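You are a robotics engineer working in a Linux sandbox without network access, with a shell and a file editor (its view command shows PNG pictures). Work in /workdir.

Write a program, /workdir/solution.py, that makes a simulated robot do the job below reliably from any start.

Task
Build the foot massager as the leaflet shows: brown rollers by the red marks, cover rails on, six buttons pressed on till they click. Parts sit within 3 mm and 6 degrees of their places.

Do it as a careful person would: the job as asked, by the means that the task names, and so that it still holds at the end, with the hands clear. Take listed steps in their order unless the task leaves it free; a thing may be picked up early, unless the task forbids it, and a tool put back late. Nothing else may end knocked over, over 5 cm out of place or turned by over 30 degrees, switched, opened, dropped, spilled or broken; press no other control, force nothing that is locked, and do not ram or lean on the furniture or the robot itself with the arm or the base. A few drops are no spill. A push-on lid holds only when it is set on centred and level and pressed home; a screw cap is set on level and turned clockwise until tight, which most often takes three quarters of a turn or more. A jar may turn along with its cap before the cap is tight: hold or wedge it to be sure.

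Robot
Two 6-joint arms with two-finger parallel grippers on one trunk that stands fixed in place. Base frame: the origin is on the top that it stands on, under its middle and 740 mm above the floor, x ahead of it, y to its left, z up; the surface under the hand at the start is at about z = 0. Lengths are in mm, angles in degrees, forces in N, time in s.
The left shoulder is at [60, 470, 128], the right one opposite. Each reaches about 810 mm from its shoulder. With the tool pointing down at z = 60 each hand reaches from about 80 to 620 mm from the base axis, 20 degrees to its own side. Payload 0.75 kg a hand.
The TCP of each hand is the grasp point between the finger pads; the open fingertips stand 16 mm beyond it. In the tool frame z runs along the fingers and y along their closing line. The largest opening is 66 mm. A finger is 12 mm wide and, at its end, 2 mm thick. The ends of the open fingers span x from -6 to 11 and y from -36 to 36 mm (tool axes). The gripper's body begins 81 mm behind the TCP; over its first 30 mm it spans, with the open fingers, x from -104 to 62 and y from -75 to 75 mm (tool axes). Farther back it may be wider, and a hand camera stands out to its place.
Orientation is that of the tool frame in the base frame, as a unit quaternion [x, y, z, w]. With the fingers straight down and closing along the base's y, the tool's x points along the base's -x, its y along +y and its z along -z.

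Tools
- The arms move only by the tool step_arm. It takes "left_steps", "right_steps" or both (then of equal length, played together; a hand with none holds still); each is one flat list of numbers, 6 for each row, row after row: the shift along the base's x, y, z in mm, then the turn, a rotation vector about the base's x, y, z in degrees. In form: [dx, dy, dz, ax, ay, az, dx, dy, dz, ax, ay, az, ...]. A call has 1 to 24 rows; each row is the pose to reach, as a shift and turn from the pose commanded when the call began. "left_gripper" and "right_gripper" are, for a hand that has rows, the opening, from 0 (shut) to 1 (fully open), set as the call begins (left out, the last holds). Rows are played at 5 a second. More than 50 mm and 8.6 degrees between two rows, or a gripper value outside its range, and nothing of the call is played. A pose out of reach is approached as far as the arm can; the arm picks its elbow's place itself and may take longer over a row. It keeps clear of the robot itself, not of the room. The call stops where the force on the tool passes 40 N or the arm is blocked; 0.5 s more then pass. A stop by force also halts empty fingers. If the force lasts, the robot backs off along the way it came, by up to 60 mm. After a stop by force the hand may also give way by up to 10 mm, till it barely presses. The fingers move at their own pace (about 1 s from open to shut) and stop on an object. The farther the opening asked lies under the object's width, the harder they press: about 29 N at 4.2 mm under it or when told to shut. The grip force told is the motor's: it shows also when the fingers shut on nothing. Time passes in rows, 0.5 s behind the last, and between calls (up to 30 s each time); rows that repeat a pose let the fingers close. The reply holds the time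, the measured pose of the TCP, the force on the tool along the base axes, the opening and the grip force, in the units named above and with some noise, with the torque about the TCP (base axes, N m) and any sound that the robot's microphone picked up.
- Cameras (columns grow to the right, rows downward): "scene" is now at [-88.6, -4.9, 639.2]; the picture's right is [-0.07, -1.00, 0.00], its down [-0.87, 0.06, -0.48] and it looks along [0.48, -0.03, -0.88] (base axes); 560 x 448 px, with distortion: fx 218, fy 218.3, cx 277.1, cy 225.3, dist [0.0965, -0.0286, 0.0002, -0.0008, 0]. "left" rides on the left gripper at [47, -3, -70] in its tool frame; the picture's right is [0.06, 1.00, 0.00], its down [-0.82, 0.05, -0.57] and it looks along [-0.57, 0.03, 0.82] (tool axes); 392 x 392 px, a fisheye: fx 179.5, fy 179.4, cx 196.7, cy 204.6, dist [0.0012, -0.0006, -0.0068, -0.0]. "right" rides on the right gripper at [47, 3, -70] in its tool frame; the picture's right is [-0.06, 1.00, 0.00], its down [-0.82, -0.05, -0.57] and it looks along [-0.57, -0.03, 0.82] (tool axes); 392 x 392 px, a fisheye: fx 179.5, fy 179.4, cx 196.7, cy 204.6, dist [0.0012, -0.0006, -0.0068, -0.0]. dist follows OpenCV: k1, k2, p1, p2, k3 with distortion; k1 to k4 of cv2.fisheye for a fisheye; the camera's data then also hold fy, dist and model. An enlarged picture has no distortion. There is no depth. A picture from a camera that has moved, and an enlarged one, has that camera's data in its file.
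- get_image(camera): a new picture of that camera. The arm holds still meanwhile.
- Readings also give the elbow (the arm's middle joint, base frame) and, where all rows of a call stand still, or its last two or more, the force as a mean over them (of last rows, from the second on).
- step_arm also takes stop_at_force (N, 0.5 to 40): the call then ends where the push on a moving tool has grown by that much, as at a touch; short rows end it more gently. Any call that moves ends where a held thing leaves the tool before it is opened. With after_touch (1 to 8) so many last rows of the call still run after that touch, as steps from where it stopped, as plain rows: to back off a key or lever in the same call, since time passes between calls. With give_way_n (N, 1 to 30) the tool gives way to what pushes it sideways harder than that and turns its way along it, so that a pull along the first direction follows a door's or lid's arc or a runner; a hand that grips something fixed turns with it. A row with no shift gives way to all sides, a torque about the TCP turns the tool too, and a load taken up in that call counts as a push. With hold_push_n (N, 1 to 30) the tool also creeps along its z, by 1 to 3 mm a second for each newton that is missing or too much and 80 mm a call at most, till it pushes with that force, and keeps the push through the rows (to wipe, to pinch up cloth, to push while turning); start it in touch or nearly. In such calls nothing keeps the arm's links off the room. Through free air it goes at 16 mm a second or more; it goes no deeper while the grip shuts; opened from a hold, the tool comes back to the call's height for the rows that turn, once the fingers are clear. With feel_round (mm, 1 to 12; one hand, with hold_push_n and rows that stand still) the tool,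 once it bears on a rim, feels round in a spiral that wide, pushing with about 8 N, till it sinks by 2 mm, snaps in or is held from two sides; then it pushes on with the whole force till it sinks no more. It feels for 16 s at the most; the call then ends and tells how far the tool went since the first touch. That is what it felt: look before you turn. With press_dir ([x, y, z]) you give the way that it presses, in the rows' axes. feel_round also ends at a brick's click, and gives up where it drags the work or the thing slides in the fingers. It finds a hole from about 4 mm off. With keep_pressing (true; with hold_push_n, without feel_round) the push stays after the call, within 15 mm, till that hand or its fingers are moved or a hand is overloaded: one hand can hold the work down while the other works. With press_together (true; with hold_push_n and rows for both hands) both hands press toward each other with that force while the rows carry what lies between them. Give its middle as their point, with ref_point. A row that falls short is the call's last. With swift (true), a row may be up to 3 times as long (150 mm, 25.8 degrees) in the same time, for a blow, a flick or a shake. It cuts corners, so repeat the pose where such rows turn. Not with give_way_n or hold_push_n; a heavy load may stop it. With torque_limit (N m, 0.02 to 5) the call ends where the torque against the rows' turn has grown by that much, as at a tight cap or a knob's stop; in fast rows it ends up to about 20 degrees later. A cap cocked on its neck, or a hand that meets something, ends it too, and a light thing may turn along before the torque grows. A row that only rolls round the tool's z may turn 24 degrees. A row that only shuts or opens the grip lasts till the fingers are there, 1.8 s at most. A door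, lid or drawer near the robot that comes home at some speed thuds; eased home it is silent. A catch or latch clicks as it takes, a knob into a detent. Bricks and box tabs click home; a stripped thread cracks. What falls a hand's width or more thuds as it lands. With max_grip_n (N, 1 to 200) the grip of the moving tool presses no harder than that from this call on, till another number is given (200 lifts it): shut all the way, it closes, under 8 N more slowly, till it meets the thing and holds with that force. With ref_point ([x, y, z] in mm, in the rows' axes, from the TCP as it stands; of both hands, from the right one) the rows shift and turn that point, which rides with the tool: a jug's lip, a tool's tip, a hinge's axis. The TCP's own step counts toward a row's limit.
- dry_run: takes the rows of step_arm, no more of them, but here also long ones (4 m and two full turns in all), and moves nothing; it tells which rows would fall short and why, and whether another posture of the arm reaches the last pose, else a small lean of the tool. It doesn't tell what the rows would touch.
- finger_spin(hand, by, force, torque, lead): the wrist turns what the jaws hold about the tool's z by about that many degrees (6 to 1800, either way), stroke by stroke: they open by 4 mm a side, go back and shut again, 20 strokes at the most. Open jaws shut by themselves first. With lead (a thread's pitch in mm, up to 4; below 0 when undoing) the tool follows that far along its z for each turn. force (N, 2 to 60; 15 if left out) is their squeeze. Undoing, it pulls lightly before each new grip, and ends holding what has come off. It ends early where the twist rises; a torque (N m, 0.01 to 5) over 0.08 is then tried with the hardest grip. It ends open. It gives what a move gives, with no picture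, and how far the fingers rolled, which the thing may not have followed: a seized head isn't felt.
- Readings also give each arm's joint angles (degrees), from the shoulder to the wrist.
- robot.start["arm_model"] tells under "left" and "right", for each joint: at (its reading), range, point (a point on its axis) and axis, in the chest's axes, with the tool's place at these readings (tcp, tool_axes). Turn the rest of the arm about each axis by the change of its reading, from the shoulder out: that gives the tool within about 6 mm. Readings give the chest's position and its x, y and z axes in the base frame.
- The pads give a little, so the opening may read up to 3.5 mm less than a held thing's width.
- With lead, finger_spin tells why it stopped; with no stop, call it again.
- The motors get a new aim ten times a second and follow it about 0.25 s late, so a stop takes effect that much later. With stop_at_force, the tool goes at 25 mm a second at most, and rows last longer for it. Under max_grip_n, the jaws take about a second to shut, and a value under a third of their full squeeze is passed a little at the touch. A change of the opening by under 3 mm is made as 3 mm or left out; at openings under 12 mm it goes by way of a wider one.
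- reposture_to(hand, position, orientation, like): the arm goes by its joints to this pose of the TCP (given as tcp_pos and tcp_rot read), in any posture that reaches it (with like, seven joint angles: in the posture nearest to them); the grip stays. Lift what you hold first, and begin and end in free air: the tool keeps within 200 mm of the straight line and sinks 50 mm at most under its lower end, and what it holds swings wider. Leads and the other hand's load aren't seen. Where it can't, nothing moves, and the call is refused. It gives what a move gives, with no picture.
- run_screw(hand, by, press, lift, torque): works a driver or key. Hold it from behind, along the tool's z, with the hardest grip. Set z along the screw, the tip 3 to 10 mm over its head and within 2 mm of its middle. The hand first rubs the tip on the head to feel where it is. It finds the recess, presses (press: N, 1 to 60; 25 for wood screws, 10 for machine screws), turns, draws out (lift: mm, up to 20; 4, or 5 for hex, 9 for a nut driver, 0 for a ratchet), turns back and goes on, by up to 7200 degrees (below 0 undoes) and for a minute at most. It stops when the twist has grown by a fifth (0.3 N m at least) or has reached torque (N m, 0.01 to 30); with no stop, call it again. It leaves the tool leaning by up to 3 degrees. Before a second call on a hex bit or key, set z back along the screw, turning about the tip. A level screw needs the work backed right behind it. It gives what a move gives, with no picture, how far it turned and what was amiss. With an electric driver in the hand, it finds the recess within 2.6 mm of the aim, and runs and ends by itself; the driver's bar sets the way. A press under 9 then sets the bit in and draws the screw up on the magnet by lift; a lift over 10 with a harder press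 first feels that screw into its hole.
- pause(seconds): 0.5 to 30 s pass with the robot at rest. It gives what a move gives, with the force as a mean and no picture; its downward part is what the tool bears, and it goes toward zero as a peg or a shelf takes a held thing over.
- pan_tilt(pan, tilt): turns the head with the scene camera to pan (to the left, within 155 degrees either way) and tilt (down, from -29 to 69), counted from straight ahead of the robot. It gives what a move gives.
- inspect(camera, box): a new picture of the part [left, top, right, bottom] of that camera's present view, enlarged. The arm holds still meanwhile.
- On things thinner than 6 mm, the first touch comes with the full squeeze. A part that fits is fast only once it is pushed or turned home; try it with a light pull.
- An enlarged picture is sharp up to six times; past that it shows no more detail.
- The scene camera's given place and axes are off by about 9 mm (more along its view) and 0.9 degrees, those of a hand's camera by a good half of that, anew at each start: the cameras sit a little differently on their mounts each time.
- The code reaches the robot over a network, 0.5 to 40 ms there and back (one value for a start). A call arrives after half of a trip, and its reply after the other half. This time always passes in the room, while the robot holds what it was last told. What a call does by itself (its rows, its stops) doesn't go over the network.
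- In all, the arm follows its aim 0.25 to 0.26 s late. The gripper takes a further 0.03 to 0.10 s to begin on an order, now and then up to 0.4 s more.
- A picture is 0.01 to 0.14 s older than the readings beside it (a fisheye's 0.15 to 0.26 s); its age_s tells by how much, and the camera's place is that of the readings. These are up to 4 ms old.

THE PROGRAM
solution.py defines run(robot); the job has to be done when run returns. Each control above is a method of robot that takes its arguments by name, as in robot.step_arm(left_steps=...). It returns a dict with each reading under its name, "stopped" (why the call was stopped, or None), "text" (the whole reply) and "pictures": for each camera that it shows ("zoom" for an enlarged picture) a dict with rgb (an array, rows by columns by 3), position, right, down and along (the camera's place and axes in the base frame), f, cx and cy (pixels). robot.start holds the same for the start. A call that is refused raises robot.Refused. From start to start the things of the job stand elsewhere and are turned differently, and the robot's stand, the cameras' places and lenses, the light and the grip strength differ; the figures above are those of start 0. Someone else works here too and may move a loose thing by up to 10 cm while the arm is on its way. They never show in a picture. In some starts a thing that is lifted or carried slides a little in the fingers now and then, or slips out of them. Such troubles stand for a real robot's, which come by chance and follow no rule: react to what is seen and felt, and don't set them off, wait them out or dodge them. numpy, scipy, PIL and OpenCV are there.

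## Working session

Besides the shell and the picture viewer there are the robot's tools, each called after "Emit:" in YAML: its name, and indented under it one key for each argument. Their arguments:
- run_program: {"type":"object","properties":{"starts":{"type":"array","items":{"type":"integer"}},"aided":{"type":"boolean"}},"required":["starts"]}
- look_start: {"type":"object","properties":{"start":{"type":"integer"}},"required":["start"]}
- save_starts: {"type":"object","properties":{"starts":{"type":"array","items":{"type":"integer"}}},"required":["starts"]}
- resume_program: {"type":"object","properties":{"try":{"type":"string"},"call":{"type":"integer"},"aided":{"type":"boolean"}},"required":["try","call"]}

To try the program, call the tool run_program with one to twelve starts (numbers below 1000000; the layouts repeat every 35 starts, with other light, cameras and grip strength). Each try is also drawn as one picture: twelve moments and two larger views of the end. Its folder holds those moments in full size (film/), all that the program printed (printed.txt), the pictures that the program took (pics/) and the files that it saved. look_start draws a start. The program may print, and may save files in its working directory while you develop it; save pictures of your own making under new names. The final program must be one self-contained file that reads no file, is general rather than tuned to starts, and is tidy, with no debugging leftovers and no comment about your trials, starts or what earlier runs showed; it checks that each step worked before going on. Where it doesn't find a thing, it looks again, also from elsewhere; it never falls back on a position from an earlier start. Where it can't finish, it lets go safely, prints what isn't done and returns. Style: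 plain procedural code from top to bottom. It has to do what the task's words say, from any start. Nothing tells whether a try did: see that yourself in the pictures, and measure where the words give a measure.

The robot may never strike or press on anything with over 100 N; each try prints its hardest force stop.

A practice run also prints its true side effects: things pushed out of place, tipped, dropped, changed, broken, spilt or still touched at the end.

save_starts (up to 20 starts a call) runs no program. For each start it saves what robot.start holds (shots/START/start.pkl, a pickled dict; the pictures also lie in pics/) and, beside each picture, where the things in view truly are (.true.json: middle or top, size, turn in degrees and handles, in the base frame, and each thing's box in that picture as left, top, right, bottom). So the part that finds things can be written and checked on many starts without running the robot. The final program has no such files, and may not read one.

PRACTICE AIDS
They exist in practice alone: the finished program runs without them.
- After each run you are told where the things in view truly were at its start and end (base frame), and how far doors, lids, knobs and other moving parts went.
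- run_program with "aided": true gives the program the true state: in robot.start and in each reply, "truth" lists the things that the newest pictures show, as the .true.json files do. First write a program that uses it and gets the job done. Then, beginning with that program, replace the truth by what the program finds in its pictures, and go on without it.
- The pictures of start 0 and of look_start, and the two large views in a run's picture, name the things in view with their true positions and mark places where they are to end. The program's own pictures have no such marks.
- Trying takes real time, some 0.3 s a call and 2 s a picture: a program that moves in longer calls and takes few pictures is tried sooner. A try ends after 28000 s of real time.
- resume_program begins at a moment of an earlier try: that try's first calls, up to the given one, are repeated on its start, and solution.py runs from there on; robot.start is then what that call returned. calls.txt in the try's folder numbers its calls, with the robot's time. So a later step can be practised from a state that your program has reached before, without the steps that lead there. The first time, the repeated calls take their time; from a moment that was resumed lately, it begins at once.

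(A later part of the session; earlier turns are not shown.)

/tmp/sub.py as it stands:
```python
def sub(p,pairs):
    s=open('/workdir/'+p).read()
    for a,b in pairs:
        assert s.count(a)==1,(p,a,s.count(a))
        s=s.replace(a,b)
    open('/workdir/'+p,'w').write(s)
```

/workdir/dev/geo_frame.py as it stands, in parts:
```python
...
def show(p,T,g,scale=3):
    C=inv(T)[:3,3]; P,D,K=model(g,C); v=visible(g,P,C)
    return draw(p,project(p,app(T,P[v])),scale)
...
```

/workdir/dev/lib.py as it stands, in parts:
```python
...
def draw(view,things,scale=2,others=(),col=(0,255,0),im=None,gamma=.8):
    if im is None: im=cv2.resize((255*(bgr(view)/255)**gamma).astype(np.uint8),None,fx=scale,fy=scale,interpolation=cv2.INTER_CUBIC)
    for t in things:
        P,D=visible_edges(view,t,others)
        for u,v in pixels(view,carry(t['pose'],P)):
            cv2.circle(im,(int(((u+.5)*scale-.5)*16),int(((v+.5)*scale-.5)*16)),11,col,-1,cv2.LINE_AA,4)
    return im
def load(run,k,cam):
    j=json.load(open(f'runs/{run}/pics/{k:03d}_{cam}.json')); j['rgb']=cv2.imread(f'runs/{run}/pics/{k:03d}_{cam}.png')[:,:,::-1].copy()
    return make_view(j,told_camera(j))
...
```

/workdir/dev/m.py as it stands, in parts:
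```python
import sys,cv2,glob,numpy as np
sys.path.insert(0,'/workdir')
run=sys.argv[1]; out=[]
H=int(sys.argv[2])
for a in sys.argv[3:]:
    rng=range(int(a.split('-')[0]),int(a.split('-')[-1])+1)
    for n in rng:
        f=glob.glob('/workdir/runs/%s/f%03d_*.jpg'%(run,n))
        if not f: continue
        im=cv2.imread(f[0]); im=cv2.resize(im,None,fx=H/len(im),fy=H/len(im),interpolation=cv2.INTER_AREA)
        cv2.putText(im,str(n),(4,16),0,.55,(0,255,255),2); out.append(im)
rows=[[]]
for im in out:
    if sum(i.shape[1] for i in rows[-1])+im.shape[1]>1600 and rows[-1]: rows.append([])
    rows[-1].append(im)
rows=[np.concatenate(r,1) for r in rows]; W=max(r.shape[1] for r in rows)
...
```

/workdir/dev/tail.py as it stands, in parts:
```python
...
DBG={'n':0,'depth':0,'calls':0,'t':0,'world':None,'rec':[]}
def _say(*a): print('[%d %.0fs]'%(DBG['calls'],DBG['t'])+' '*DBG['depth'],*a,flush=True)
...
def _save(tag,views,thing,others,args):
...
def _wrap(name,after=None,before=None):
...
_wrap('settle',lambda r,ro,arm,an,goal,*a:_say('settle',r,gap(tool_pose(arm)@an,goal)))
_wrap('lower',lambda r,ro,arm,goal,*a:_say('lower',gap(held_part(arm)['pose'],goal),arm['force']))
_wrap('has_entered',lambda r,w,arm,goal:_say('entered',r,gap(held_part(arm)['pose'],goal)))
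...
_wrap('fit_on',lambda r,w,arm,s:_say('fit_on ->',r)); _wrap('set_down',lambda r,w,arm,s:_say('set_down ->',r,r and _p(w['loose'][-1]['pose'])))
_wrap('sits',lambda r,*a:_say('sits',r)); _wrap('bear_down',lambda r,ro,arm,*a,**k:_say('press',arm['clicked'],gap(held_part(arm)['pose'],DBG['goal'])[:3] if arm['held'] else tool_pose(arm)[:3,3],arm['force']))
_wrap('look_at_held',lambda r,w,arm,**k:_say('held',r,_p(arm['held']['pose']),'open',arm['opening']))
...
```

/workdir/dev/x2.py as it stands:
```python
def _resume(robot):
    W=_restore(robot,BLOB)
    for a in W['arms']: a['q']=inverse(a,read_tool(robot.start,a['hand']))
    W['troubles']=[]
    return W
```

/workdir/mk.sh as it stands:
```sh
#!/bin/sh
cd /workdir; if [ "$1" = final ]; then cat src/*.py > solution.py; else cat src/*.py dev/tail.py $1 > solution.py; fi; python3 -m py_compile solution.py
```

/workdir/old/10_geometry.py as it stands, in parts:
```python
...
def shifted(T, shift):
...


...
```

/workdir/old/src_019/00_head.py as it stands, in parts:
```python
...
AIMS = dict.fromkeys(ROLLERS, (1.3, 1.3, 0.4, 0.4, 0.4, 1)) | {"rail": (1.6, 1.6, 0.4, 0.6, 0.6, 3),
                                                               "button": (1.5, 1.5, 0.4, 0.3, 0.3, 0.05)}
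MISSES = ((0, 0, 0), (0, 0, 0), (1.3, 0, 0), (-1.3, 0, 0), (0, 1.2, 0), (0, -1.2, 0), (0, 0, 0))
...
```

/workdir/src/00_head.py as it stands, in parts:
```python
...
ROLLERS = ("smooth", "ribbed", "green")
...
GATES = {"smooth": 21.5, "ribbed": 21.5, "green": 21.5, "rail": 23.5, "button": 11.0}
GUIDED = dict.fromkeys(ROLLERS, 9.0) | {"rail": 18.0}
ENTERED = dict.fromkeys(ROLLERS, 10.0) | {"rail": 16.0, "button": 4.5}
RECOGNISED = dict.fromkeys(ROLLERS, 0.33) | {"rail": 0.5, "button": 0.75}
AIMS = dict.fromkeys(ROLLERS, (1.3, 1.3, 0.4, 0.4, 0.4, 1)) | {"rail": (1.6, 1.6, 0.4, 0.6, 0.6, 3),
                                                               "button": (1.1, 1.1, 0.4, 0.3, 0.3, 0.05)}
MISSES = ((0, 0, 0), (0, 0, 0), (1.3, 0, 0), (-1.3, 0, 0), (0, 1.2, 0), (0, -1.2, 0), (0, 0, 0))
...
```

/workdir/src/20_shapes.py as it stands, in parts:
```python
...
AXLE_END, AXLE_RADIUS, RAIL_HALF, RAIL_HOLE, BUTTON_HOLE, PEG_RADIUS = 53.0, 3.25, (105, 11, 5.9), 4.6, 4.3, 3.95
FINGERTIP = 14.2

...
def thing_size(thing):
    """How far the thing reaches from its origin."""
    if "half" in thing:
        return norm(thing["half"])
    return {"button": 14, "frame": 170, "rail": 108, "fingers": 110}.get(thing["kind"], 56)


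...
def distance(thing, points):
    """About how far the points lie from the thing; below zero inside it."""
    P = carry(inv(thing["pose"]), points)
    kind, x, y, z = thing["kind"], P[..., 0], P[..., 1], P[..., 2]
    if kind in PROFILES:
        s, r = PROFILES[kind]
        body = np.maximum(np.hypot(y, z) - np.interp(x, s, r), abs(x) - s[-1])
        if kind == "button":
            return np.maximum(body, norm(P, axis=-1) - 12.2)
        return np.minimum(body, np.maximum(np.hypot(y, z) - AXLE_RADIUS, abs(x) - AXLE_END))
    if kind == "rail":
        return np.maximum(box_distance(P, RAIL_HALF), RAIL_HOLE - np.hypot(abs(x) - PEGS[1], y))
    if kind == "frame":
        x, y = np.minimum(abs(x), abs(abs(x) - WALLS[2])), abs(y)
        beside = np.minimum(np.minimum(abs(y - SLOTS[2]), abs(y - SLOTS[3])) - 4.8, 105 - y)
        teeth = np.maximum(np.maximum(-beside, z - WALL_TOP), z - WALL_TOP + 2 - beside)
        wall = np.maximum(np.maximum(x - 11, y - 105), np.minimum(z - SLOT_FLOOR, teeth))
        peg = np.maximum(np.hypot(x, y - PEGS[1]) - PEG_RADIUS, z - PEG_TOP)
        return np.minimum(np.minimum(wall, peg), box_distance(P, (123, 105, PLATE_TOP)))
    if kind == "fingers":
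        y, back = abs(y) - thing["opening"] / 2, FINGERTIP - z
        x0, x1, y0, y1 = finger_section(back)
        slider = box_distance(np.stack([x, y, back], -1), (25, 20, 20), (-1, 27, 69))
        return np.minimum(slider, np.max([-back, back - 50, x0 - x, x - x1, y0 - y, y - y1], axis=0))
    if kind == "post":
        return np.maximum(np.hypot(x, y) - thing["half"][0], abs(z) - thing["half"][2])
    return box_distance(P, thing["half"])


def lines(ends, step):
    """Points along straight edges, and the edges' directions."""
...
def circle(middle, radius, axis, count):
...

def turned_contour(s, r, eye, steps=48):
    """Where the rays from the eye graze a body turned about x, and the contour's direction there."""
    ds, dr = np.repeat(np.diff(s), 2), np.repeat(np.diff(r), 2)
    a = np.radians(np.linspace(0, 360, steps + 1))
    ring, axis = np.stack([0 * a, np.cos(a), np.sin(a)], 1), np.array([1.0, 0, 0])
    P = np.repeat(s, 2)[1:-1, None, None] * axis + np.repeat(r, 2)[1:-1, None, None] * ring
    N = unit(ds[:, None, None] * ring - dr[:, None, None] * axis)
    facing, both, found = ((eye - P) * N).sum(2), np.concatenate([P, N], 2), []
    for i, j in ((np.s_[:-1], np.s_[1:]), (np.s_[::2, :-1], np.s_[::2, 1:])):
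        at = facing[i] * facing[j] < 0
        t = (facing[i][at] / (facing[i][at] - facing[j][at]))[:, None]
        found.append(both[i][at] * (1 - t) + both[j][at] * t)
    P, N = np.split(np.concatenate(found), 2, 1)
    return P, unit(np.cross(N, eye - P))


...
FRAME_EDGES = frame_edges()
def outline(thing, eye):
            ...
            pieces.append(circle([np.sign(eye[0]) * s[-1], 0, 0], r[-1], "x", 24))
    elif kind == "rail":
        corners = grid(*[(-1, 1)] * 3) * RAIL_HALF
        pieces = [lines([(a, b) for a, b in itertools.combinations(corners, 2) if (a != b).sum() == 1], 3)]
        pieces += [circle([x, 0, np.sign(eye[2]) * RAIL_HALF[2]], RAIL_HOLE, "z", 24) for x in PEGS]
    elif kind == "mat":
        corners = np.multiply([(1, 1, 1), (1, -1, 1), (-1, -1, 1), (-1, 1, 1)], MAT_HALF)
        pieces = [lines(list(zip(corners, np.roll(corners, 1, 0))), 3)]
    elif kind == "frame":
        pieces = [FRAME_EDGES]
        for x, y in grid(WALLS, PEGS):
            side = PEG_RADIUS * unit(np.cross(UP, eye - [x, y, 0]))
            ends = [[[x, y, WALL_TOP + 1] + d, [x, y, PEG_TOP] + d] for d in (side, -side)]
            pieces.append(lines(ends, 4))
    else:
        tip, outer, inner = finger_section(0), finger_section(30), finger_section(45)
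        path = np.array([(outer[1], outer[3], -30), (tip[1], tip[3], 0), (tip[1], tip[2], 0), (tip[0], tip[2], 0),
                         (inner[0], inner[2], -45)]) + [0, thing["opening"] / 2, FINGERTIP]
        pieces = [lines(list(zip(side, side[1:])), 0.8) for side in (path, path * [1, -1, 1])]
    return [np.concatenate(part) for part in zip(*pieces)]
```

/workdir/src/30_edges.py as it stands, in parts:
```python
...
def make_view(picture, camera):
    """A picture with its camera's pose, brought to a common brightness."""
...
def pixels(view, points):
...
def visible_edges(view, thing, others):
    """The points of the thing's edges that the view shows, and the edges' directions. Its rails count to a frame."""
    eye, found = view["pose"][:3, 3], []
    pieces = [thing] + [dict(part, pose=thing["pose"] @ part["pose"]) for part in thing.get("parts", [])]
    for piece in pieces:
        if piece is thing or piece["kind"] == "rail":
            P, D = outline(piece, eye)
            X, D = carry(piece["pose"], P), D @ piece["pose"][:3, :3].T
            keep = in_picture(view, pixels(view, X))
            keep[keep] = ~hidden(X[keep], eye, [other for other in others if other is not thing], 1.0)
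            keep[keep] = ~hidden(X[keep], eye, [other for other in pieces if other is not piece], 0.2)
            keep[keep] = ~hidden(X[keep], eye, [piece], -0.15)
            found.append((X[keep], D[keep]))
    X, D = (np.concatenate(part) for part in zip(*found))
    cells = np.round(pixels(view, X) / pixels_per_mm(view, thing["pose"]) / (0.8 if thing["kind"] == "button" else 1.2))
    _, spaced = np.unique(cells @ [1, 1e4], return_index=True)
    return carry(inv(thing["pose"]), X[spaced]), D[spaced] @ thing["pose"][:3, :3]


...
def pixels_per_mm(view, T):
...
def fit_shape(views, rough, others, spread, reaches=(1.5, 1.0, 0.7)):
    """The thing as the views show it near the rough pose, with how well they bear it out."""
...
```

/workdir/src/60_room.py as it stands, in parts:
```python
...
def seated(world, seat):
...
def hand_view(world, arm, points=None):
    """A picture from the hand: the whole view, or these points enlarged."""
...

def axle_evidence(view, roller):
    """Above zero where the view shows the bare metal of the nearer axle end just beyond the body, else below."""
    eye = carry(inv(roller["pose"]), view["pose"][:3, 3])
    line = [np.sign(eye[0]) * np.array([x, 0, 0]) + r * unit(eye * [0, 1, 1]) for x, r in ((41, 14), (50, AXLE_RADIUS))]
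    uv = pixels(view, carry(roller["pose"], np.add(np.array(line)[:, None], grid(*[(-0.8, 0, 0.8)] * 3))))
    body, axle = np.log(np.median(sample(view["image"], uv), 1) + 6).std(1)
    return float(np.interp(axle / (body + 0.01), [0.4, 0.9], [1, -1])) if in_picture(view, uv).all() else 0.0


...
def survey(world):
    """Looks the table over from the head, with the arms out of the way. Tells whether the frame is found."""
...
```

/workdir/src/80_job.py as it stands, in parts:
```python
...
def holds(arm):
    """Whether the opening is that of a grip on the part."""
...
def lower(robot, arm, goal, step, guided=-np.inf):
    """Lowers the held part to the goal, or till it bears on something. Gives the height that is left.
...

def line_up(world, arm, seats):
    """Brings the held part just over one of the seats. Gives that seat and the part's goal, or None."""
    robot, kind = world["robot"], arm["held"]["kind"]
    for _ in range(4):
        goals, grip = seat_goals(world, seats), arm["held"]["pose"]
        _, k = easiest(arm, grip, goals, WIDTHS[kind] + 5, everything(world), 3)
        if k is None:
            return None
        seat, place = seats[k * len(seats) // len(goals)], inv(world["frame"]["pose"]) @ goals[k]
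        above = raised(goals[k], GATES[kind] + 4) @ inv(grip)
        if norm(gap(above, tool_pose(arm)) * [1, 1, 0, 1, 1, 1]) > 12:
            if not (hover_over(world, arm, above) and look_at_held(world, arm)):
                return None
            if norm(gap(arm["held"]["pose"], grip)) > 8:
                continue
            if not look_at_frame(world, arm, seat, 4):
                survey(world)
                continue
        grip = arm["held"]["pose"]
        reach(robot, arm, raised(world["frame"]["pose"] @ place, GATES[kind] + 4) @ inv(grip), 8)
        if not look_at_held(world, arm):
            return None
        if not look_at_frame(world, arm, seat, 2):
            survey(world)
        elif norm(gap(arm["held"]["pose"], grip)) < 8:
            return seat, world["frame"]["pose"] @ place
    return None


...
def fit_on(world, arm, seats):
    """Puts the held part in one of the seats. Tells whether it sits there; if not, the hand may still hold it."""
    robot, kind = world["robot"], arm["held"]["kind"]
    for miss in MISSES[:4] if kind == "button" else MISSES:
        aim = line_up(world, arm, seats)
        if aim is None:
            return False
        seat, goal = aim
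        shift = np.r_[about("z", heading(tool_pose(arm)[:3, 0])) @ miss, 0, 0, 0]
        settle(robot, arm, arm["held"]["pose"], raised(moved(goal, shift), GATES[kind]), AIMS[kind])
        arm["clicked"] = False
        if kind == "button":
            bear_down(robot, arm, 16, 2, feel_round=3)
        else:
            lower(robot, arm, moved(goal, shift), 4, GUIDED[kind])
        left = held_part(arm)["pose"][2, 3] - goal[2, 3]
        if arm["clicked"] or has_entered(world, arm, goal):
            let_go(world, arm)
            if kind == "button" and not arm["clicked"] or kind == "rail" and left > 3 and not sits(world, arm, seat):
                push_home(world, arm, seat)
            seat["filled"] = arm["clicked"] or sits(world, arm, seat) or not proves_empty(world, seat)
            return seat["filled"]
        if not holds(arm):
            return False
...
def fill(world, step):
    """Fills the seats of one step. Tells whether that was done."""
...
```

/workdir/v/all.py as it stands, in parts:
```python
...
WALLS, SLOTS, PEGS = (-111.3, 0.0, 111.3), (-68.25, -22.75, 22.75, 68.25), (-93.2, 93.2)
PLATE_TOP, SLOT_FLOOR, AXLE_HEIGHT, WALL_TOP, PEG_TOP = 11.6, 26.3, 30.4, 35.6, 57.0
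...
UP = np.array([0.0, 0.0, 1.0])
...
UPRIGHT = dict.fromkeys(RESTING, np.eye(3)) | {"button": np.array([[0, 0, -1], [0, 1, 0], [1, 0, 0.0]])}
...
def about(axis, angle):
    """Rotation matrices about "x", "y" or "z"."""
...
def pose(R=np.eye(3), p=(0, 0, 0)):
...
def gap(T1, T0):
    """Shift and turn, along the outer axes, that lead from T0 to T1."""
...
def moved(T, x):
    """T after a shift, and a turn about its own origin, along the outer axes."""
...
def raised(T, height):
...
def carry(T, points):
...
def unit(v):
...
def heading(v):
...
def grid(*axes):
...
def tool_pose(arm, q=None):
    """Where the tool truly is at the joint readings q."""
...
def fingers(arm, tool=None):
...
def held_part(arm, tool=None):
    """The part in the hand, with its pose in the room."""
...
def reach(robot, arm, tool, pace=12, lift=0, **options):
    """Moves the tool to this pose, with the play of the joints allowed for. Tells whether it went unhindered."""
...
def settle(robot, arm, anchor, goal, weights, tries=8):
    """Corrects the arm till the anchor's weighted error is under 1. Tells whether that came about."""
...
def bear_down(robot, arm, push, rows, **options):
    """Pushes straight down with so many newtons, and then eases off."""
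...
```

```bash
cd /workdir
python3 - <<'E'
import sys; sys.path.insert(0,'/tmp')
from sub import sub
sub('src/20_shapes.py',[
("FINGERTIP = 14.2","FINGERTIP, CHAMFER = 14.2, 0.9"),
('''"rail": 108, "fingers": 110}''','''"rail": 108, "pegs": 100, "fingers": 110}'''),
('''    if kind == "fingers":
        y, back''','''    if kind == "pegs":
        r = np.hypot(abs(y) - thing["apart"] / 2, z) - PEG_RADIUS
        return np.maximum(np.maximum(r, x), 0.7 * (r + x + CHAMFER))
    if kind == "fingers":
        y, back'''),
('''    elif kind == "frame":
        pieces = [FRAME_EDGES]
        for x, y in grid(WALLS, PEGS):
            side = PEG_RADIUS * unit(np.cross(UP, eye - [x, y, 0]))
            ends = [[[x, y, WALL_TOP + 1] + d, [x, y, PEG_TOP] + d] for d in (side, -side)]
            pieces.append(lines(ends, 4))
''','''    elif kind == "frame":
        pieces = [FRAME_EDGES] + [flanks([x, y, WALL_TOP + 1], [x, y, PEG_TOP], eye, 4) for x, y in grid(WALLS, PEGS)]
    elif kind == "pegs":
        pieces = [piece for y in np.multiply([-0.5, 0.5], thing["apart"]) for piece in (
            circle([0, y, 0], PEG_RADIUS - CHAMFER, "x", 36), circle([-CHAMFER, y, 0], PEG_RADIUS, "x", 36),
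            flanks([-8, y, 0], [-CHAMFER, y, 0], eye, 0.8))]
'''),
('''def turned_contour(''','''def flanks(foot, top, eye, step):
    """The two lines along which the rays from the eye graze a peg."""
    side = PEG_RADIUS * unit(np.cross(np.subtract(top, foot), eye - top))
    return lines([(foot + d, top + d) for d in (side, -side)], step)


def turned_contour('''),
])
sub('src/30_edges.py',[
('''    cells = np.round(pixels(view, X) / pixels_per_mm(view, thing["pose"]) / (0.8 if thing["kind"] == "button" else 1.2))
''','''    spacing = {"button": 0.8, "pegs": 0.5}.get(thing["kind"], 1.2)
    cells = np.round(pixels(view, X) / pixels_per_mm(view, thing["pose"]) / spacing)
''')])
E
cat > dev/g7.py <<'E'
exec(open('/workdir/dev/lib.py').read())
ims=[]
for run in sys.argv[1:]:
    rec,W=pickle.load(open(f'runs/{run}/log.pkl','rb'))
    for name,views,(rough,spread),others,thing in rec:
        if thing['kind']=='rail' and len(views)==3 and views[-1].get('model')=='fisheye' and any(o['kind']=='frame' for o in others):
            views=[make_view(v,v['pose']) for v in views[:2]]
            fr=[o for o in others if o['kind']=='frame'][0]; x=(inv(fr['pose'])@rough['pose'])[0,3]
            pegs=dict(kind='pegs',apart=2*PEGS[1],pose=fr['pose']@pose(UPRIGHT['button'],[x,0,PEG_TOP]))
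            oth=[o for o in others if o['kind']=='fingers']
            out=[]
            for CHAMFER in (0.6,0.8,1.0,1.2):
                f=fit_shape(views,pegs,oth,[0.7,1.2,1.2,0.5,0.1,0.1],(0.6,0.4,0.3)); out.append('%.2f/%.2f'%(f['agreement'],f['share']))
            CHAMFER=.9; f=fit_shape(views,pegs,oth,[0.7,1.2,1.2,0.5,0.1,0.1],(0.6,0.4,0.3))
            print(run,name,out,gap(f['pose'],pegs['pose']),'vs rail',gap(f['pose'],thing['pose'])[:3])
            for v in views:
                im=draw(v,[f],3,oth); uv=pixels(v,carry(f['pose'],[[0,-93.2,0],[0,93.2,0]])); uv=uv[np.argmin(norm(uv-np.array(v['rgb'].shape[1::-1])/2,axis=1))]*3
                ims.append(cv2.getRectSubPix(im,(260,260),tuple(uv)))
ims+= [0*ims[0]]*(-len(ims)%6)
cv2.imwrite('v/a.png',np.concatenate([np.concatenate(ims[i:i+6],1) for i in range(0,len(ims),6)]))
E
export OMP_NUM_THREADS=1; python3 dev/g7.py 026_start83 026_start124 026_start94 026_start101 | sed 's/  */ /g'
```

```text
026_start83 f137_rail ['0.66/0.49', '0.66/0.61', '0.66/0.73', '0.56/0.42'] [ 0.21 0.33 -0.09 0.01 -0.01 -0.07] vs rail [-0.08 -0.48 15.18]
026_start83 f152_rail ['0.64/0.48', '0.66/0.67', '0.65/0.77', '0.60/0.52'] [-0.24 0.03 -0.23 -0.01 0.02 -0.06] vs rail [ 0.19 -0.16 15.41]
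026_start83 f188_rail ['0.61/0.51', '0.63/0.73', '0.62/0.88', '0.56/0.51'] [ 0.84 0.59 0.34 0.01 0.01 -0.09] vs rail [-0.02 -0.28 15.25]
026_start124 f116_rail ['0.52/0.46', '0.55/0.49', '0.56/0.64', '0.52/0.47'] [ 0.34 0.03 0.57 -0.04 0.02 -0.25] vs rail [ 0.44 -0.35 13.81]
026_start124 f125_rail ['0.68/0.54', '0.68/0.65', '0.64/0.68', '0.60/0.47'] [ 0.11 -0.09 -0.14 0.01 0.01 0.03] vs rail [ 0.3 0.52 15.55]
026_start124 f134_rail ['0.45/0.63', '0.44/0.61', '0.41/0.55', '0.40/0.46'] [ 0.17 -5.95 -1.14 -0.04 -0.01 -0.32] vs rail [-0.65 -5.75 13.81]
026_start94 f139_rail ['0.64/0.59', '0.67/0.67', '0.67/0.78', '0.60/0.53'] [ 0.32 0.03 -0.86 -0.03 -0.01 -0.12] vs rail [ 0.48 0.54 15.66]
026_start94 f148_rail ['0.69/0.61', '0.73/0.72', '0.70/0.84', '0.65/0.52'] [ 0.46 0.27 0.33 -0. -0.02 0.02] vs rail [ 0.5 -0.31 15.88]
026_start94 f149_rail ['0.67/0.57', '0.72/0.72', '0.70/0.82', '0.64/0.52'] [ 0.26 0.28 -0.05 -0. -0.01 0.02] vs rail [ 0.49 -0.34 15.81]
026_start94 f158_rail ['0.67/0.52', '0.69/0.73', '0.70/0.89', '0.66/0.56'] [ 0.1 0.01 -0.12 -0.01 -0.05 0.01] vs rail [ 0.63 -0.41 16.31]
026_start101 f134_rail ['0.73/0.50', '0.71/0.66', '0.73/0.89', '0.68/0.52'] [-0.34 -0.2 0.52 -0. -0.05 -0.21] vs rail [ 0.42 0.36 16.2 ]
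026_start101 f143_rail ['0.66/0.47', '0.70/0.69', '0.70/0.76', '0.62/0.46'] [ 0.1 -0.01 -0.01 0.01 0.01 -0.06] vs rail [ 0.07 -0.29 15.59]
026_start101 f152_rail ['0.64/0.55', '0.70/0.72', '0.68/0.80', '0.63/0.43'] [ 0. -0.12 -0.22 0.01 -0.02 -0.02] vs rail [ 0.55 -0.45 15.97]
```

View /workdir/v/a.png

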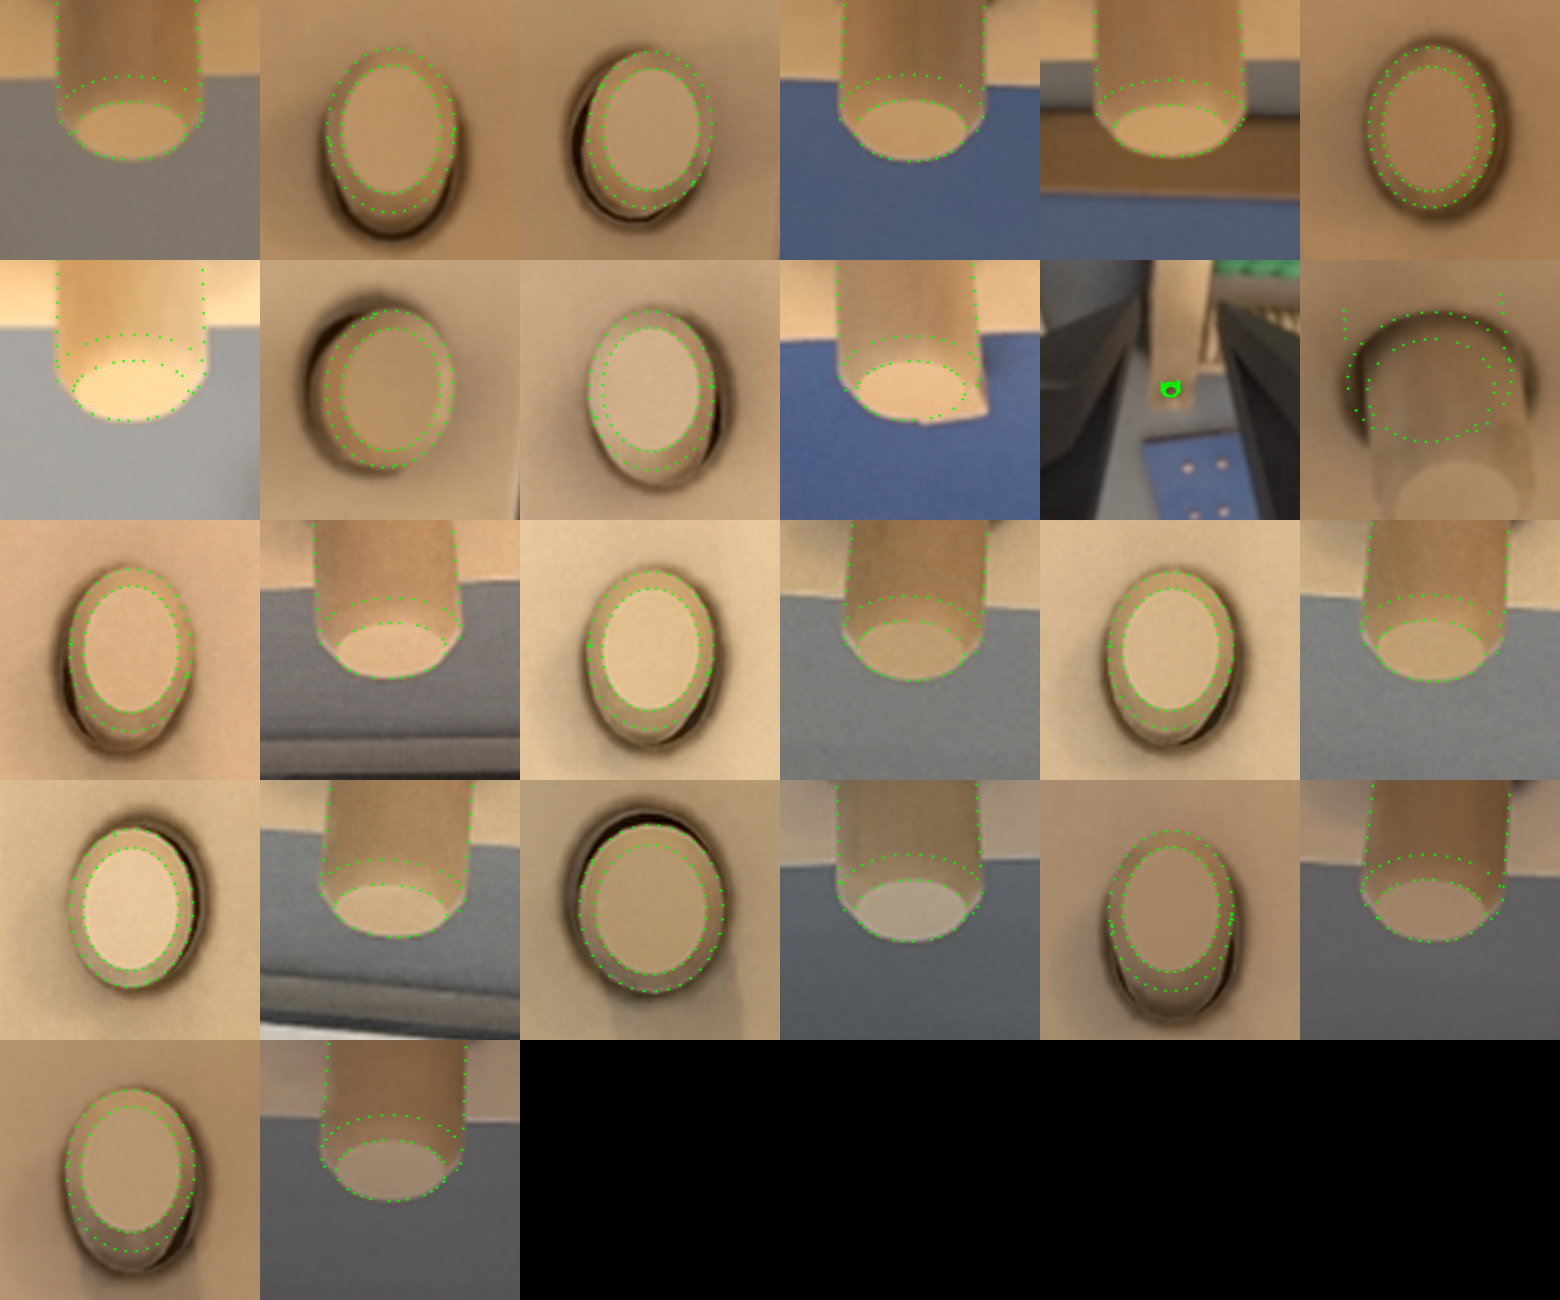

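```bash
cd /workdir; python3 - <<'E'
import sys; sys.path.insert(0,'/tmp')
from sub import sub
sub('src/20_shapes.py',[("14.2, 0.9","14.2, 1.0")])
sub('src/00_head.py',[
('''GUIDED = dict.fromkeys(ROLLERS, 9.0) | {"rail": 18.0}
''','''ASIDE = dict.fromkeys(ROLLERS, (0, 0, 4)) | {"rail": (0, 26, 4), "button": (-20, 0, 4)}
GUIDED = dict.fromkeys(ROLLERS, 9.0) | {"rail": 18.0, "button": 5.5}
'''),
('''"button": (1.1, 1.1, 0.4, 0.3, 0.3, 0.05)}''','''"button": (1.5, 1.5, 0.4, 0.3, 0.3, 0.05)}'''),
])
sub('src/60_room.py',[
('''def axle_evidence(''','''def look_at_pegs(world, arm, seat):
    """Corrects the frame's pose by the very pegs that the held rail or button is to go on, if they show."""
    place, rail = pose(UPRIGHT["button"], [*seat["place"][:2, 3], PEG_TOP]), seat["kind"] == "rail"
    rough = {"kind": "pegs", "apart": 2 * PEGS[1] * rail, "pose": world["frame"]["pose"] @ place}
    views = [hand_view(world, arm, carry(rough["pose"], grid(*[(-9, 9)] * 3) + [0, y, 0])) for y in (PEGS, [0])[not rail]]
    spread = [0.5, 1.2, 1.2, 0.5, 0.1, 0.1] if rail else [0.05, 1.2, 1.2, 0.01, 0.01, 0.01]
    pegs = fit_shape(views, rough, [fingers(arm), held_part(arm)], spread, (0.6, 0.4, 0.3))
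    if pegs["share"] > 0.55 and pegs["count"] > 30 * len(views):
        world["frame"]["pose"] = pegs["pose"] @ inv(place)


def axle_evidence('''),
])
sub('src/80_job.py',[
('''def line_up(world, arm, seats):
    """Brings the held part just over one of the seats. Gives that seat and the part's goal, or None."""
''','''def shifted(arm, T, shift):
    """T after a shift along the level axes that the tool's x heads."""
    return pose(T[:3, :3], T[:3, 3] + about("z", heading(tool_pose(arm)[:3, 0])) @ shift)


def line_up(world, arm, seats):
    """Brings the held part over one of the seats, so that it doesn't hide the pegs. Gives seat and goal, or None."""
'''),
('''        reach(robot, arm, raised(world["frame"]["pose"] @ place, GATES[kind] + 4) @ inv(grip), 8)
''','''        reach(robot, arm, shifted(arm, raised(world["frame"]["pose"] @ place, GATES[kind]), ASIDE[kind]) @ inv(grip), 8)
'''),
('''        elif norm(gap(arm["held"]["pose"], grip)) < 8:
            return''','''        elif norm(gap(arm["held"]["pose"], grip)) < 8:
            if kind not in ROLLERS:
                look_at_pegs(world, arm, seat)
            return'''),
('''    for miss in MISSES[:4] if kind == "button" else MISSES:
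''','''    for attempt, miss in enumerate(MISSES[:4] if kind == "button" else MISSES):
'''),
('''        shift = np.r_[about("z", heading(tool_pose(arm)[:3, 0])) @ miss, 0, 0, 0]
        settle(robot, arm, arm["held"]["pose"], raised(moved(goal, shift), GATES[kind]), AIMS[kind])
        arm["clicked"] = False
        if kind == "button":
            bear_down(robot, arm, 16, 2, feel_round=3)
        else:
            lower(robot, arm, moved(goal, shift), 4, GUIDED[kind])
''','''        target, grip = shifted(arm, goal, miss), arm["held"]["pose"]
        if kind not in ROLLERS:
            reach(robot, arm, raised(target, GATES[kind] + 2) @ inv(grip), 6)
        settle(robot, arm, grip, raised(target, GATES[kind]), AIMS[kind])
        arm["clicked"] = False
        left = lower(robot, arm, target, 2.5 if kind == "button" else 4, GUIDED[kind])
        if kind == "button" and not arm["clicked"] and holds(arm) and (left < 5 or attempt == 3):
            bear_down(robot, arm, 16, 2, feel_round=3)
'''),
])
sub('dev/tail.py',[
("_wrap('sits',","""_wrap('look_at_pegs',lambda r,w,arm,s:_say('pegs (tool axes)',about('z',heading(tool_pose(arm)[:3,0])).T@gap(seated(w,s)['pose'],DBG['seat'])[:3],'yaw %.2f'%gap(seated(w,s)['pose'],DBG['seat'])[5]),lambda w,arm,s:DBG.update(seat=seated(w,s)['pose']))
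_wrap('fit_shape',lambda r,views,rough,others,*a:r['kind']=='pegs' and _say(_save('pegs',views,r,others,(rough,a[0])),'agr %.2f sh %.2f n %d'%(r['agreement'],r['share'],r['count'])))
_wrap('sits',"""),
("_say('lower',gap(held_part(arm)['pose'],goal),arm['force'])","_say('lower',gap(held_part(arm)['pose'],goal),arm['force'],'tool',(about('z',heading(tool_pose(arm)[:3,0])).T@gap(held_part(arm)['pose'],goal)[:3])[:2])"),
])
E
python3 dev/blob.py 026_start101; python3 dev/blob.py 026_start83;python3 dev/blob.py 026_start94
cat > dev/x3.py <<'E'
def experiment(robot):
    W=_resume(robot); survey(W)
    for step in W['steps']: print(fill(W,step))
E
cat > dev/res.sh <<'E'
#!/bin/sh
# res.sh RUN CALL [experiment file]
cd /workdir; python3 dev/blob.py $1 $2; cat dev/blob.txt dev/x2.py ${3:-dev/x3.py} > dev/x.py; ./mk.sh dev/x.py
E
chmod +x dev/res.sh; dev/res.sh 026_start101 545
```

```text
[54, 93, 130, 168, 208, 255, 294, 334, 384, 436, 486, 545, 571, 600, 626, 656, 684, 715, 743, 768, 796, 850, 875, 905, 932, 980, 1031, 1059, 1086, 1139, 1166, 1194, 1221, 1246, 1280, 1309, 1336, 1361, 1417, 1449, 1478, 1511]
[52, 93, 130, 172, 219, 262, 308, 350, 408, 484, 576, 752, 818, 851, 879, 910, 938, 968, 1015]
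[49, 85, 122, 163, 200, 241, 252, 287, 328, 381, 433, 491, 549, 575, 607, 636, 694, 720, 753, 850, 883, 913, 946, 977]
```

Emit:
resume_program:
  try: "026_start101"
  call: 545

```text
start 101: the program ran to its end; ended at 1832 s after 628 calls; force stops 0; side effects: none; picture: runs/027_start101/film.png
truly, at the start (base frame, mm): roller frame middle [296.0, 22.0, 29.0], turned -88.0 degrees; smooth foot roller middle [373.0, 272.0, 23.0], turned -92.0 degrees; ribbed foot roller middle [239.0, 246.0, 23.0], turned -94.0 degrees; knobbed foot roller middle [439.0, 269.0, 23.0], turned -92.0 degrees; ribbed foot roller middle [307.0, 275.0, 23.0], turned -92.0 degrees; smooth foot roller middle [323.0, -200.0, 23.0], turned -90.0 degrees; ribbed foot roller middle [455.0, -200.0, 23.0], turned -90.0 degrees; knobbed foot roller middle [102.0, -228.0, 16.0], turned -152.0 degrees; ribbed foot roller middle [389.0, -200.0, 23.0], turned -90.0 degrees; cover rail middle [342.0, 355.0, 14.0], turned -92.0 degrees; cover rail middle [344.0, 405.0, 14.0], turned -92.0 degrees; cover rail middle [355.0, -281.0, 14.0], turned -90.0 degrees; wooden button middle [145.0, -371.0, 9.0], turned 124.0 degrees; wooden button middle [177.0, -338.0, 9.0], turned 13.0 degrees; wooden button middle [351.0, -384.0, 9.0], turned 171.0 degrees; wooden button middle [393.0, -361.0, 12.0], turned 1.0 degrees
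truly, at the end (base frame, mm): roller frame middle [292.0, 26.0, 29.0], turned -87.0 degrees; smooth foot roller middle [221.0, 77.0, 31.0], turned -87.0 degrees; ribbed foot roller middle [359.0, 85.0, 31.0], turned -87.0 degrees; knobbed foot roller middle [313.0, 83.0, 31.0], turned 93.0 degrees; ribbed foot roller middle [267.0, 80.0, 31.0], turned -87.0 degrees; smooth foot roller middle [227.0, -34.0, 31.0], turned -86.0 degrees; ribbed foot roller middle [364.0, -26.0, 31.0], turned 93.0 degrees; knobbed foot roller middle [319.0, -29.0, 31.0], turned -87.0 degrees; ribbed foot roller middle [272.0, -32.0, 31.0], turned -87.0 degrees; cover rail middle [286.0, 137.0, 42.0], turned -87.0 degrees; cover rail middle [293.0, 26.0, 42.0], turned -87.0 degrees; cover rail middle [299.0, -85.0, 42.0], turned -87.0 degrees; wooden button middle [392.0, -79.0, 57.0], turned -122.0 degrees; wooden button middle [385.0, 32.0, 57.0], turned -161.0 degrees; wooden button middle [378.0, 143.0, 57.0], turned 55.0 degrees; wooden button middle [193.0, 131.0, 57.0], turned -153.0 degrees
.16  2.11 -4.21] [ 0.85  0.83 -1.87]
[628 1832s]  fit_on -> True
True
                                                                                                                                                                                                                                                                                                                                                                                                                                                                                                                                                                                                                                                                                                                                                                                                                                                                                                                                                                                                                                                                                                                                                                                                                                                                              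                                                                                                                                                                                                                                                                                                                                                                                                                                                                                                                                                                                                                                                                                                                                                                                                                                                                                                                                                                                                                                                                                                                                                                                                                  
left: [] real 681 s, cpu 147
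```

```bash
cd /workdir; cat > dev/aim.sh <<'E'
#!/bin/sh
# the lines about aiming at pegs
for r in "$@"; do echo "== $r"; awk '/take -> .*direct/{on=1} /fit_on ->/{print; on=0} on' /workdir/runs/$r/printed.txt | grep "take ->\|pegs\|settle\|lower\|press\|entered False\|fit_on -> F\|STOPPED\|attain" | sed 's/  */ /g; s/\[ /[/g; s/ [0-9]*s\]/]/; s/(tool axes) //' | cut -c1-${W:-110}; done
E
chmod +x dev/aim.sh; dev/aim.sh 027_start101
```

```text
== 027_start101
[46] take -> ('right', 'direct', 'cost 2.1', 'tilt 22', 'open', 19.6)
[56] f018_pegs agr 0.63 sh 0.43 n 32
[56] pegs [0. 0. 0.] yaw 0.00
[57] settle True [0.53 -0.2 0.91 -0.04 0.06 -0.15]
[61] lower [0.48 0.25 8.49 0.67 0.33 -0.41] [0.16 3.66 8.53] tool [0.1 0.53]
[62] entered False [-0.75 -0.89 8.78 0.75 0.46 -0.4 ]
[68] f022_pegs agr 0.66 sh 0.76 n 57
[68] pegs [-0.56 0.44 0.01] yaw 0.00
[75] settle True [0.16 0.16 0.78 0.52 -0.06 0.26]
[85] lower [1.38 0.7 0.63 1.56 1.02 -0.44] [1.4 3.43 8.99] tool [0.1 1.55]
[87] press True [1.11 0.96 -1.01] [0.07 -1.15 -5.59]
[158] take -> ('left', 'direct', 'cost 1.5', 'tilt 15', 'open', 19.9)
[168] f041_pegs agr 0.65 sh 0.88 n 65
[168] pegs [-0.05 -0.35 0.01] yaw 0.00
[173] settle True [-0.05 0.02 1.1 -0.17 0.49 0.39]
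[181] lower [-0.98 -0.87 0.22 -1.21 0.56 0.66] [0.58 -3.32 6.87] tool [-1.17 0.59]
[197] take -> ('right', 'direct', 'cost 2.2', 'tilt 23', 'open', 19.9)
[208] f050_pegs agr 0.78 sh 0.93 n 67
[208] pegs [-0.31 -0.54 0.01] yaw -0.00
[210] settle True [0.09 0.15 1.39 -0.1 0.02 0.47]
[219] lower [-0.51 0.55 -0.01 0.26 1.13 2.09] [0.1 2.6 7.38] tool [-0.13 0.74]
[221] press True [-0.66 0.69 -1.75] [0.35 0.89 -2.56]
[272] take -> ('left', 'direct', 'cost 1.5', 'tilt 15', 'open', 19.6)
[282] f064_pegs agr 0.60 sh 0.39 n 28
[282] pegs [0. 0. 0.] yaw 0.00
[284] settle True [0.16 -0.45 0.15 0.12 -0.04 -0.12]
[287] lower [0.58 0.38 7.53 -0.13 0.31 -0.06] [1.68 -2.71 7.6 ] tool [0.62 0.29]
[288] entered False [2.62 0.57 7.53 -0.43 0.62 -0.05]
[294] f068_pegs agr 0.61 sh 0.37 n 27
[294] pegs [0. 0. 0.] yaw 0.00
[296] settle True [0.46 -0.26 0.48 0.35 -0.23 -0.22]
[301] lower [1.08 -0.69 7.26 -0.54 0. -0.5 ] [0.01 -0.36 8.76] tool [0.98 -0.83]
[302] entered False [3.32 -0.26 7.67 -0.76 0.26 -0.52]
[308] f072_pegs agr 0.59 sh 0.32 n 24
[308] pegs [0. 0. 0.] yaw 0.00
[312] settle True [-0.05 -0.42 -0.22 0.05 0.2 0.1 ]
[316] lower [1.55 -0.27 6.87 -0.36 0.11 -0.25] [1.14 -2.08 8.93] tool [1.5 -0.49]
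[317] entered False [4.79 0.33 7.03 -0.59 0.4 -0.16]
[323] f076_pegs agr 0.58 sh 0.37 n 27
[323] pegs [0. 0. 0.] yaw 0.00
[325] settle True [0.35 -0.36 0.45 0.13 0.11 -0.07]
[332] lower [-0.61 -0.81 -0.08 -0.92 1.03 -0.29] [-0.96 -0.74 2.33] tool [-0.72 -0.72]
[334] press True [-2.21 -0.76 -2.06] [2.24 -3.13 -1.85]
[447] take -> ('left', 'direct', 'cost 2.0', 'tilt 22', 'open', 19.9)
[460] f100_pegs agr 0.41 sh 0.26 n 19
[460] pegs [0. 0. 0.] yaw 0.00
[469] settle True [0.37 0.41 -1.28 0.19 -0.05 -0.19]
[479] lower [-0.99 0.2 0.58 -0.26 0.97 -1.19] [2.51 -5.42 5.69] tool [-1. -0.07]
[481] press False [-1.81 1.82 -0.7 ] [-0.44 -3.55 3.26]
[487] attain -> False [-0.15 2.95 -6.01 0.92 0.58 0.05] [0.65 -1.36 -2.54]
[492] settle True [0.04 -0.2 1.78 -0.21 0.34 -0.14]
[498] press True [386.31 16.03 73.04] [4.2 -5.94 6.1 ]
[501] attain -> False [-0.37 2.58 -5.54 0.68 0.62 0.12] [0.4 -0.12 -2.67]
[520] take -> ('right', 'direct', 'cost 17.7', 'tilt 36', 'open', 19.9)
[577] fit_on -> False
[604] take -> ('right', 'direct', 'cost 2.1', 'tilt 22', 'open', 19.6)
[614] f141_pegs agr 0.71 sh 0.93 n 71
[614] pegs [-0.06 0.66 -0.01] yaw 0.00
[616] settle True [0.38 0.42 0.49 -0.12 0.16 -0.19]
[623] lower [-0.17 1.1 0.57 1.01 0.71 0.43] [1.89 2.93 2.49] tool [0.02 1.11]
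[625] press True [1.16 2.11 -4.21] [0.85 0.83 -1.87]
```

```bash
cd /workdir; python3 dev/m.py 027_start101 390 18 22 41 50 64 68 100 141; awk -F'[[ ]' '($2>=479 && $2<=590)' runs/027_start101/printed.txt | sed 's/  */ /g; s/\[ /[/g' | grep -v "held True" | cut -c1-130
```

```text
[479 1563s] lower [-0.99 0.2 0.58 -0.26 0.97 -1.19] [2.51 -5.42 5.69] tool [-1. -0.07]
[481 1581s] press False [-1.81 1.82 -0.7 ] [-0.44 -3.55 3.26]
[482 1581s] f101_button (4.7 0.6 6.8|-0 157) moved [0.37 0.03 -0.92 -0. 0. -0. ] agr 0.97
[482 1581s] entered True [0.28 2. -0.07 0.04 1.79 -2.63]
[487 1590s] attain -> False [-0.15 2.95 -6.01 0.92 0.58 0.05] [0.65 -1.36 -2.54]
[492 1597s] settle True [0.04 -0.2 1.78 -0.21 0.34 -0.14]
[493 1601s] SOUND ['heard: snap']
[498 1608s] press True [386.31 16.03 73.04] [4.2 -5.94 6.1 ]
[501 1614s] attain -> False [-0.37 2.58 -5.54 0.68 0.62 0.12] [0.4 -0.12 -2.67]
[502 1616s] PUSH HOME button True
[502 1616s] fit_on -> True
[502 1616s] TAKE button (135.0 -369.1 9.0|0 0)
[506 1633s] f102_button (143.4 -371.5 9.4|34 0) moved [8.39 -2.46 0.37 -0. 0. -0. ] agr 1.37
[506 1633s] f103_button (143.4 -371.5 9.3|0 0) moved [8.39 -2.46 0.34 0. 0. 0. ] agr 1.37
[509 1641s] f104_button (142.5 -371.5 9.7|-145 0) moved [-0.88 0.09 0.37 0. -0. -0. ] agr 1.38
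[513 1647s] settle False [-0.53 -0.26 1.54 2.28 -0.49 -0.4 ]
[517 1653s] settle True [-0.47 -0.49 -0.09 0.98 -0.27 0.13]
[520 1657s] f105_button (2.9 -0.4 8.7|-0 142) moved [-0.25 -0.39 -0.89 -0. -0. 0. ] agr 1.15
[520 1657s] take -> ('right', 'direct', 'cost 17.7', 'tilt 36', 'open', 19.9)
[523 1663s] f106_button (2.7 -0.3 8.7|0 143) moved [-0.22 0.05 0.06 0. 0. 0. ] agr 1.12
[525 1663s] f107_frame (294.6 26.4 -0.1|-87 90) moved [0.43 5.35 -0.13 0.16 0.12 2.19] agr 0.47 sh 0.66
[527 1666s] f108_button (2.8 -0.4 8.6|0 143) moved [-0.1 0.04 -0.08 0. 0. 0. ] agr 0.95
[529 1666s] f109_frame (291.2 25.8 -0.2|-87 90) moved [-3.33 -0.59 -0.17 -0.04 -0.14 -0.07] agr 0.45 sh 0.71
[538 1675s] f110_frame (290.9 25.6 0.4|-87 90) moved [21.89 0.63 0.35 0.03 0.22 0.53] agr 0.81 sh 0.86
[538 1675s] f111_frame (290.9 25.6 0.4|-87 90) moved [5.89 0.63 0.36 0.03 0.22 0.53] agr 0.81 sh 0.85
[538 1675s] f112_frame (290.9 25.6 0.4|-87 90) moved [-10.12 0.63 0.37 0.03 0.22 0.53] agr 0.81 sh 0.85
[538 1675s] f113_frame (290.9 25.6 0.4|-87 90) moved [-3.69 -0.77 0.49 -0.13 0.1 -0.33] agr 0.81 sh 0.85
[538 1675s] survey True []
[541 1689s] f114_button (2.6 -0.4 12.1|-0 143) moved [-0.35 0.01 3.42 -0. 0. 0. ] agr 1.16
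[543 1689s] f115_frame (290.6 25.9 0.3|-87 90) moved [-0.25 0.29 0.3 0.07 0.04 0.33] agr 0.41 sh 0.64
[551 1697s] f116_frame (290.9 25.6 0.4|-87 90) moved [21.87 0.63 0.37 0.03 0.22 0.53] agr 0.82 sh 0.86
[551 1697s] f117_frame (290.9 25.6 0.4|-87 90) moved [5.88 0.62 0.36 0.02 0.22 0.53] agr 0.82 sh 0.86
[551 1697s] f118_frame (290.9 25.6 0.4|-87 90) moved [-10.12 0.62 0.37 0.02 0.22 0.53] agr 0.82 sh 0.86
[551 1697s] f119_frame (290.9 25.6 0.4|-87 90) moved [-0.02 -0. 0.02 -0. 0.01 0. ] agr 0.82 sh 0.86
[551 1697s] survey True []
[554 1711s] f120_button (2.4 -0.4 12.2|0 143) moved [-0.15 0.01 0.05 -0. -0. 0. ] agr 1.17
[556 1711s] f121_frame (291.6 26.2 -0.0|-87 90) moved [0.69 0.61 -0.01 0.04 -0.02 0.22] agr 0.42 sh 0.67
[564 1720s] f122_frame (290.9 25.6 0.4|-87 90) moved [21.88 0.62 0.36 0.02 0.22 0.52] agr 0.81 sh 0.86
[564 1720s] f123_frame (290.9 25.6 0.4|-87 90) moved [5.89 0.63 0.35 0.02 0.22 0.53] agr 0.81 sh 0.86
[564 1720s] f124_frame (290.9 25.6 0.3|-87 90) moved [-10.11 0.63 0.35 0.02 0.22 0.53] agr 0.81 sh 0.86
[564 1720s] f125_frame (290.9 25.6 0.4|-87 90) moved [-0. 0. 0. 0.01 -0. -0. ] agr 0.81 sh 0.86
[564 1720s] survey True []
[567 1734s] f126_button (2.3 -0.4 12.2|0 143) moved [-0.31 0.01 0.05 0. 0. 0. ] agr 1.17
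[569 1734s] f127_frame (291.6 26.1 0.1|-87 90) moved [0.69 0.46 0.11 0.04 0.03 0.28] agr 0.42 sh 0.67
[577 1742s] f128_frame (290.9 25.6 0.4|-87 90) moved [21.88 0.63 0.35 0.02 0.22 0.53] agr 0.81 sh 0.86
[577 1742s] f129_frame (290.9 25.6 0.4|-87 90) moved [5.88 0.63 0.37 0.03 0.22 0.53] agr 0.81 sh 0.86
[577 1742s] f130_frame (290.9 25.6 0.4|-87 90) moved [-10.12 0.63 0.35 0.03 0.21 0.53] agr 0.81 sh 0.86
[577 1742s] f131_frame (290.9 25.6 0.4|-87 90) moved [0.01 0. -0.01 0. 0. 0. ] agr 0.81 sh 0.86
[577 1742s] survey True []
[577 1742s] line_up -> None
[577 1742s] fit_on -> False
[580 1755s] f132_button (2.3 -0.4 12.0|-0 143) moved [-0.23 -0.02 -0.14 -0. -0. 0. ] agr 1.25
[586 1765s] lower [-0.38 0.05 -0.83 0.92 0.26 -0.86] [0.3 0.89 3.27] tool [-0.14 -0.36]
[589 1770s] set_down -> True (169.6 -200.0 9.0|0 0)
[589 1770s] TAKE button (169.6 -200.0 9.0|0 0)
```

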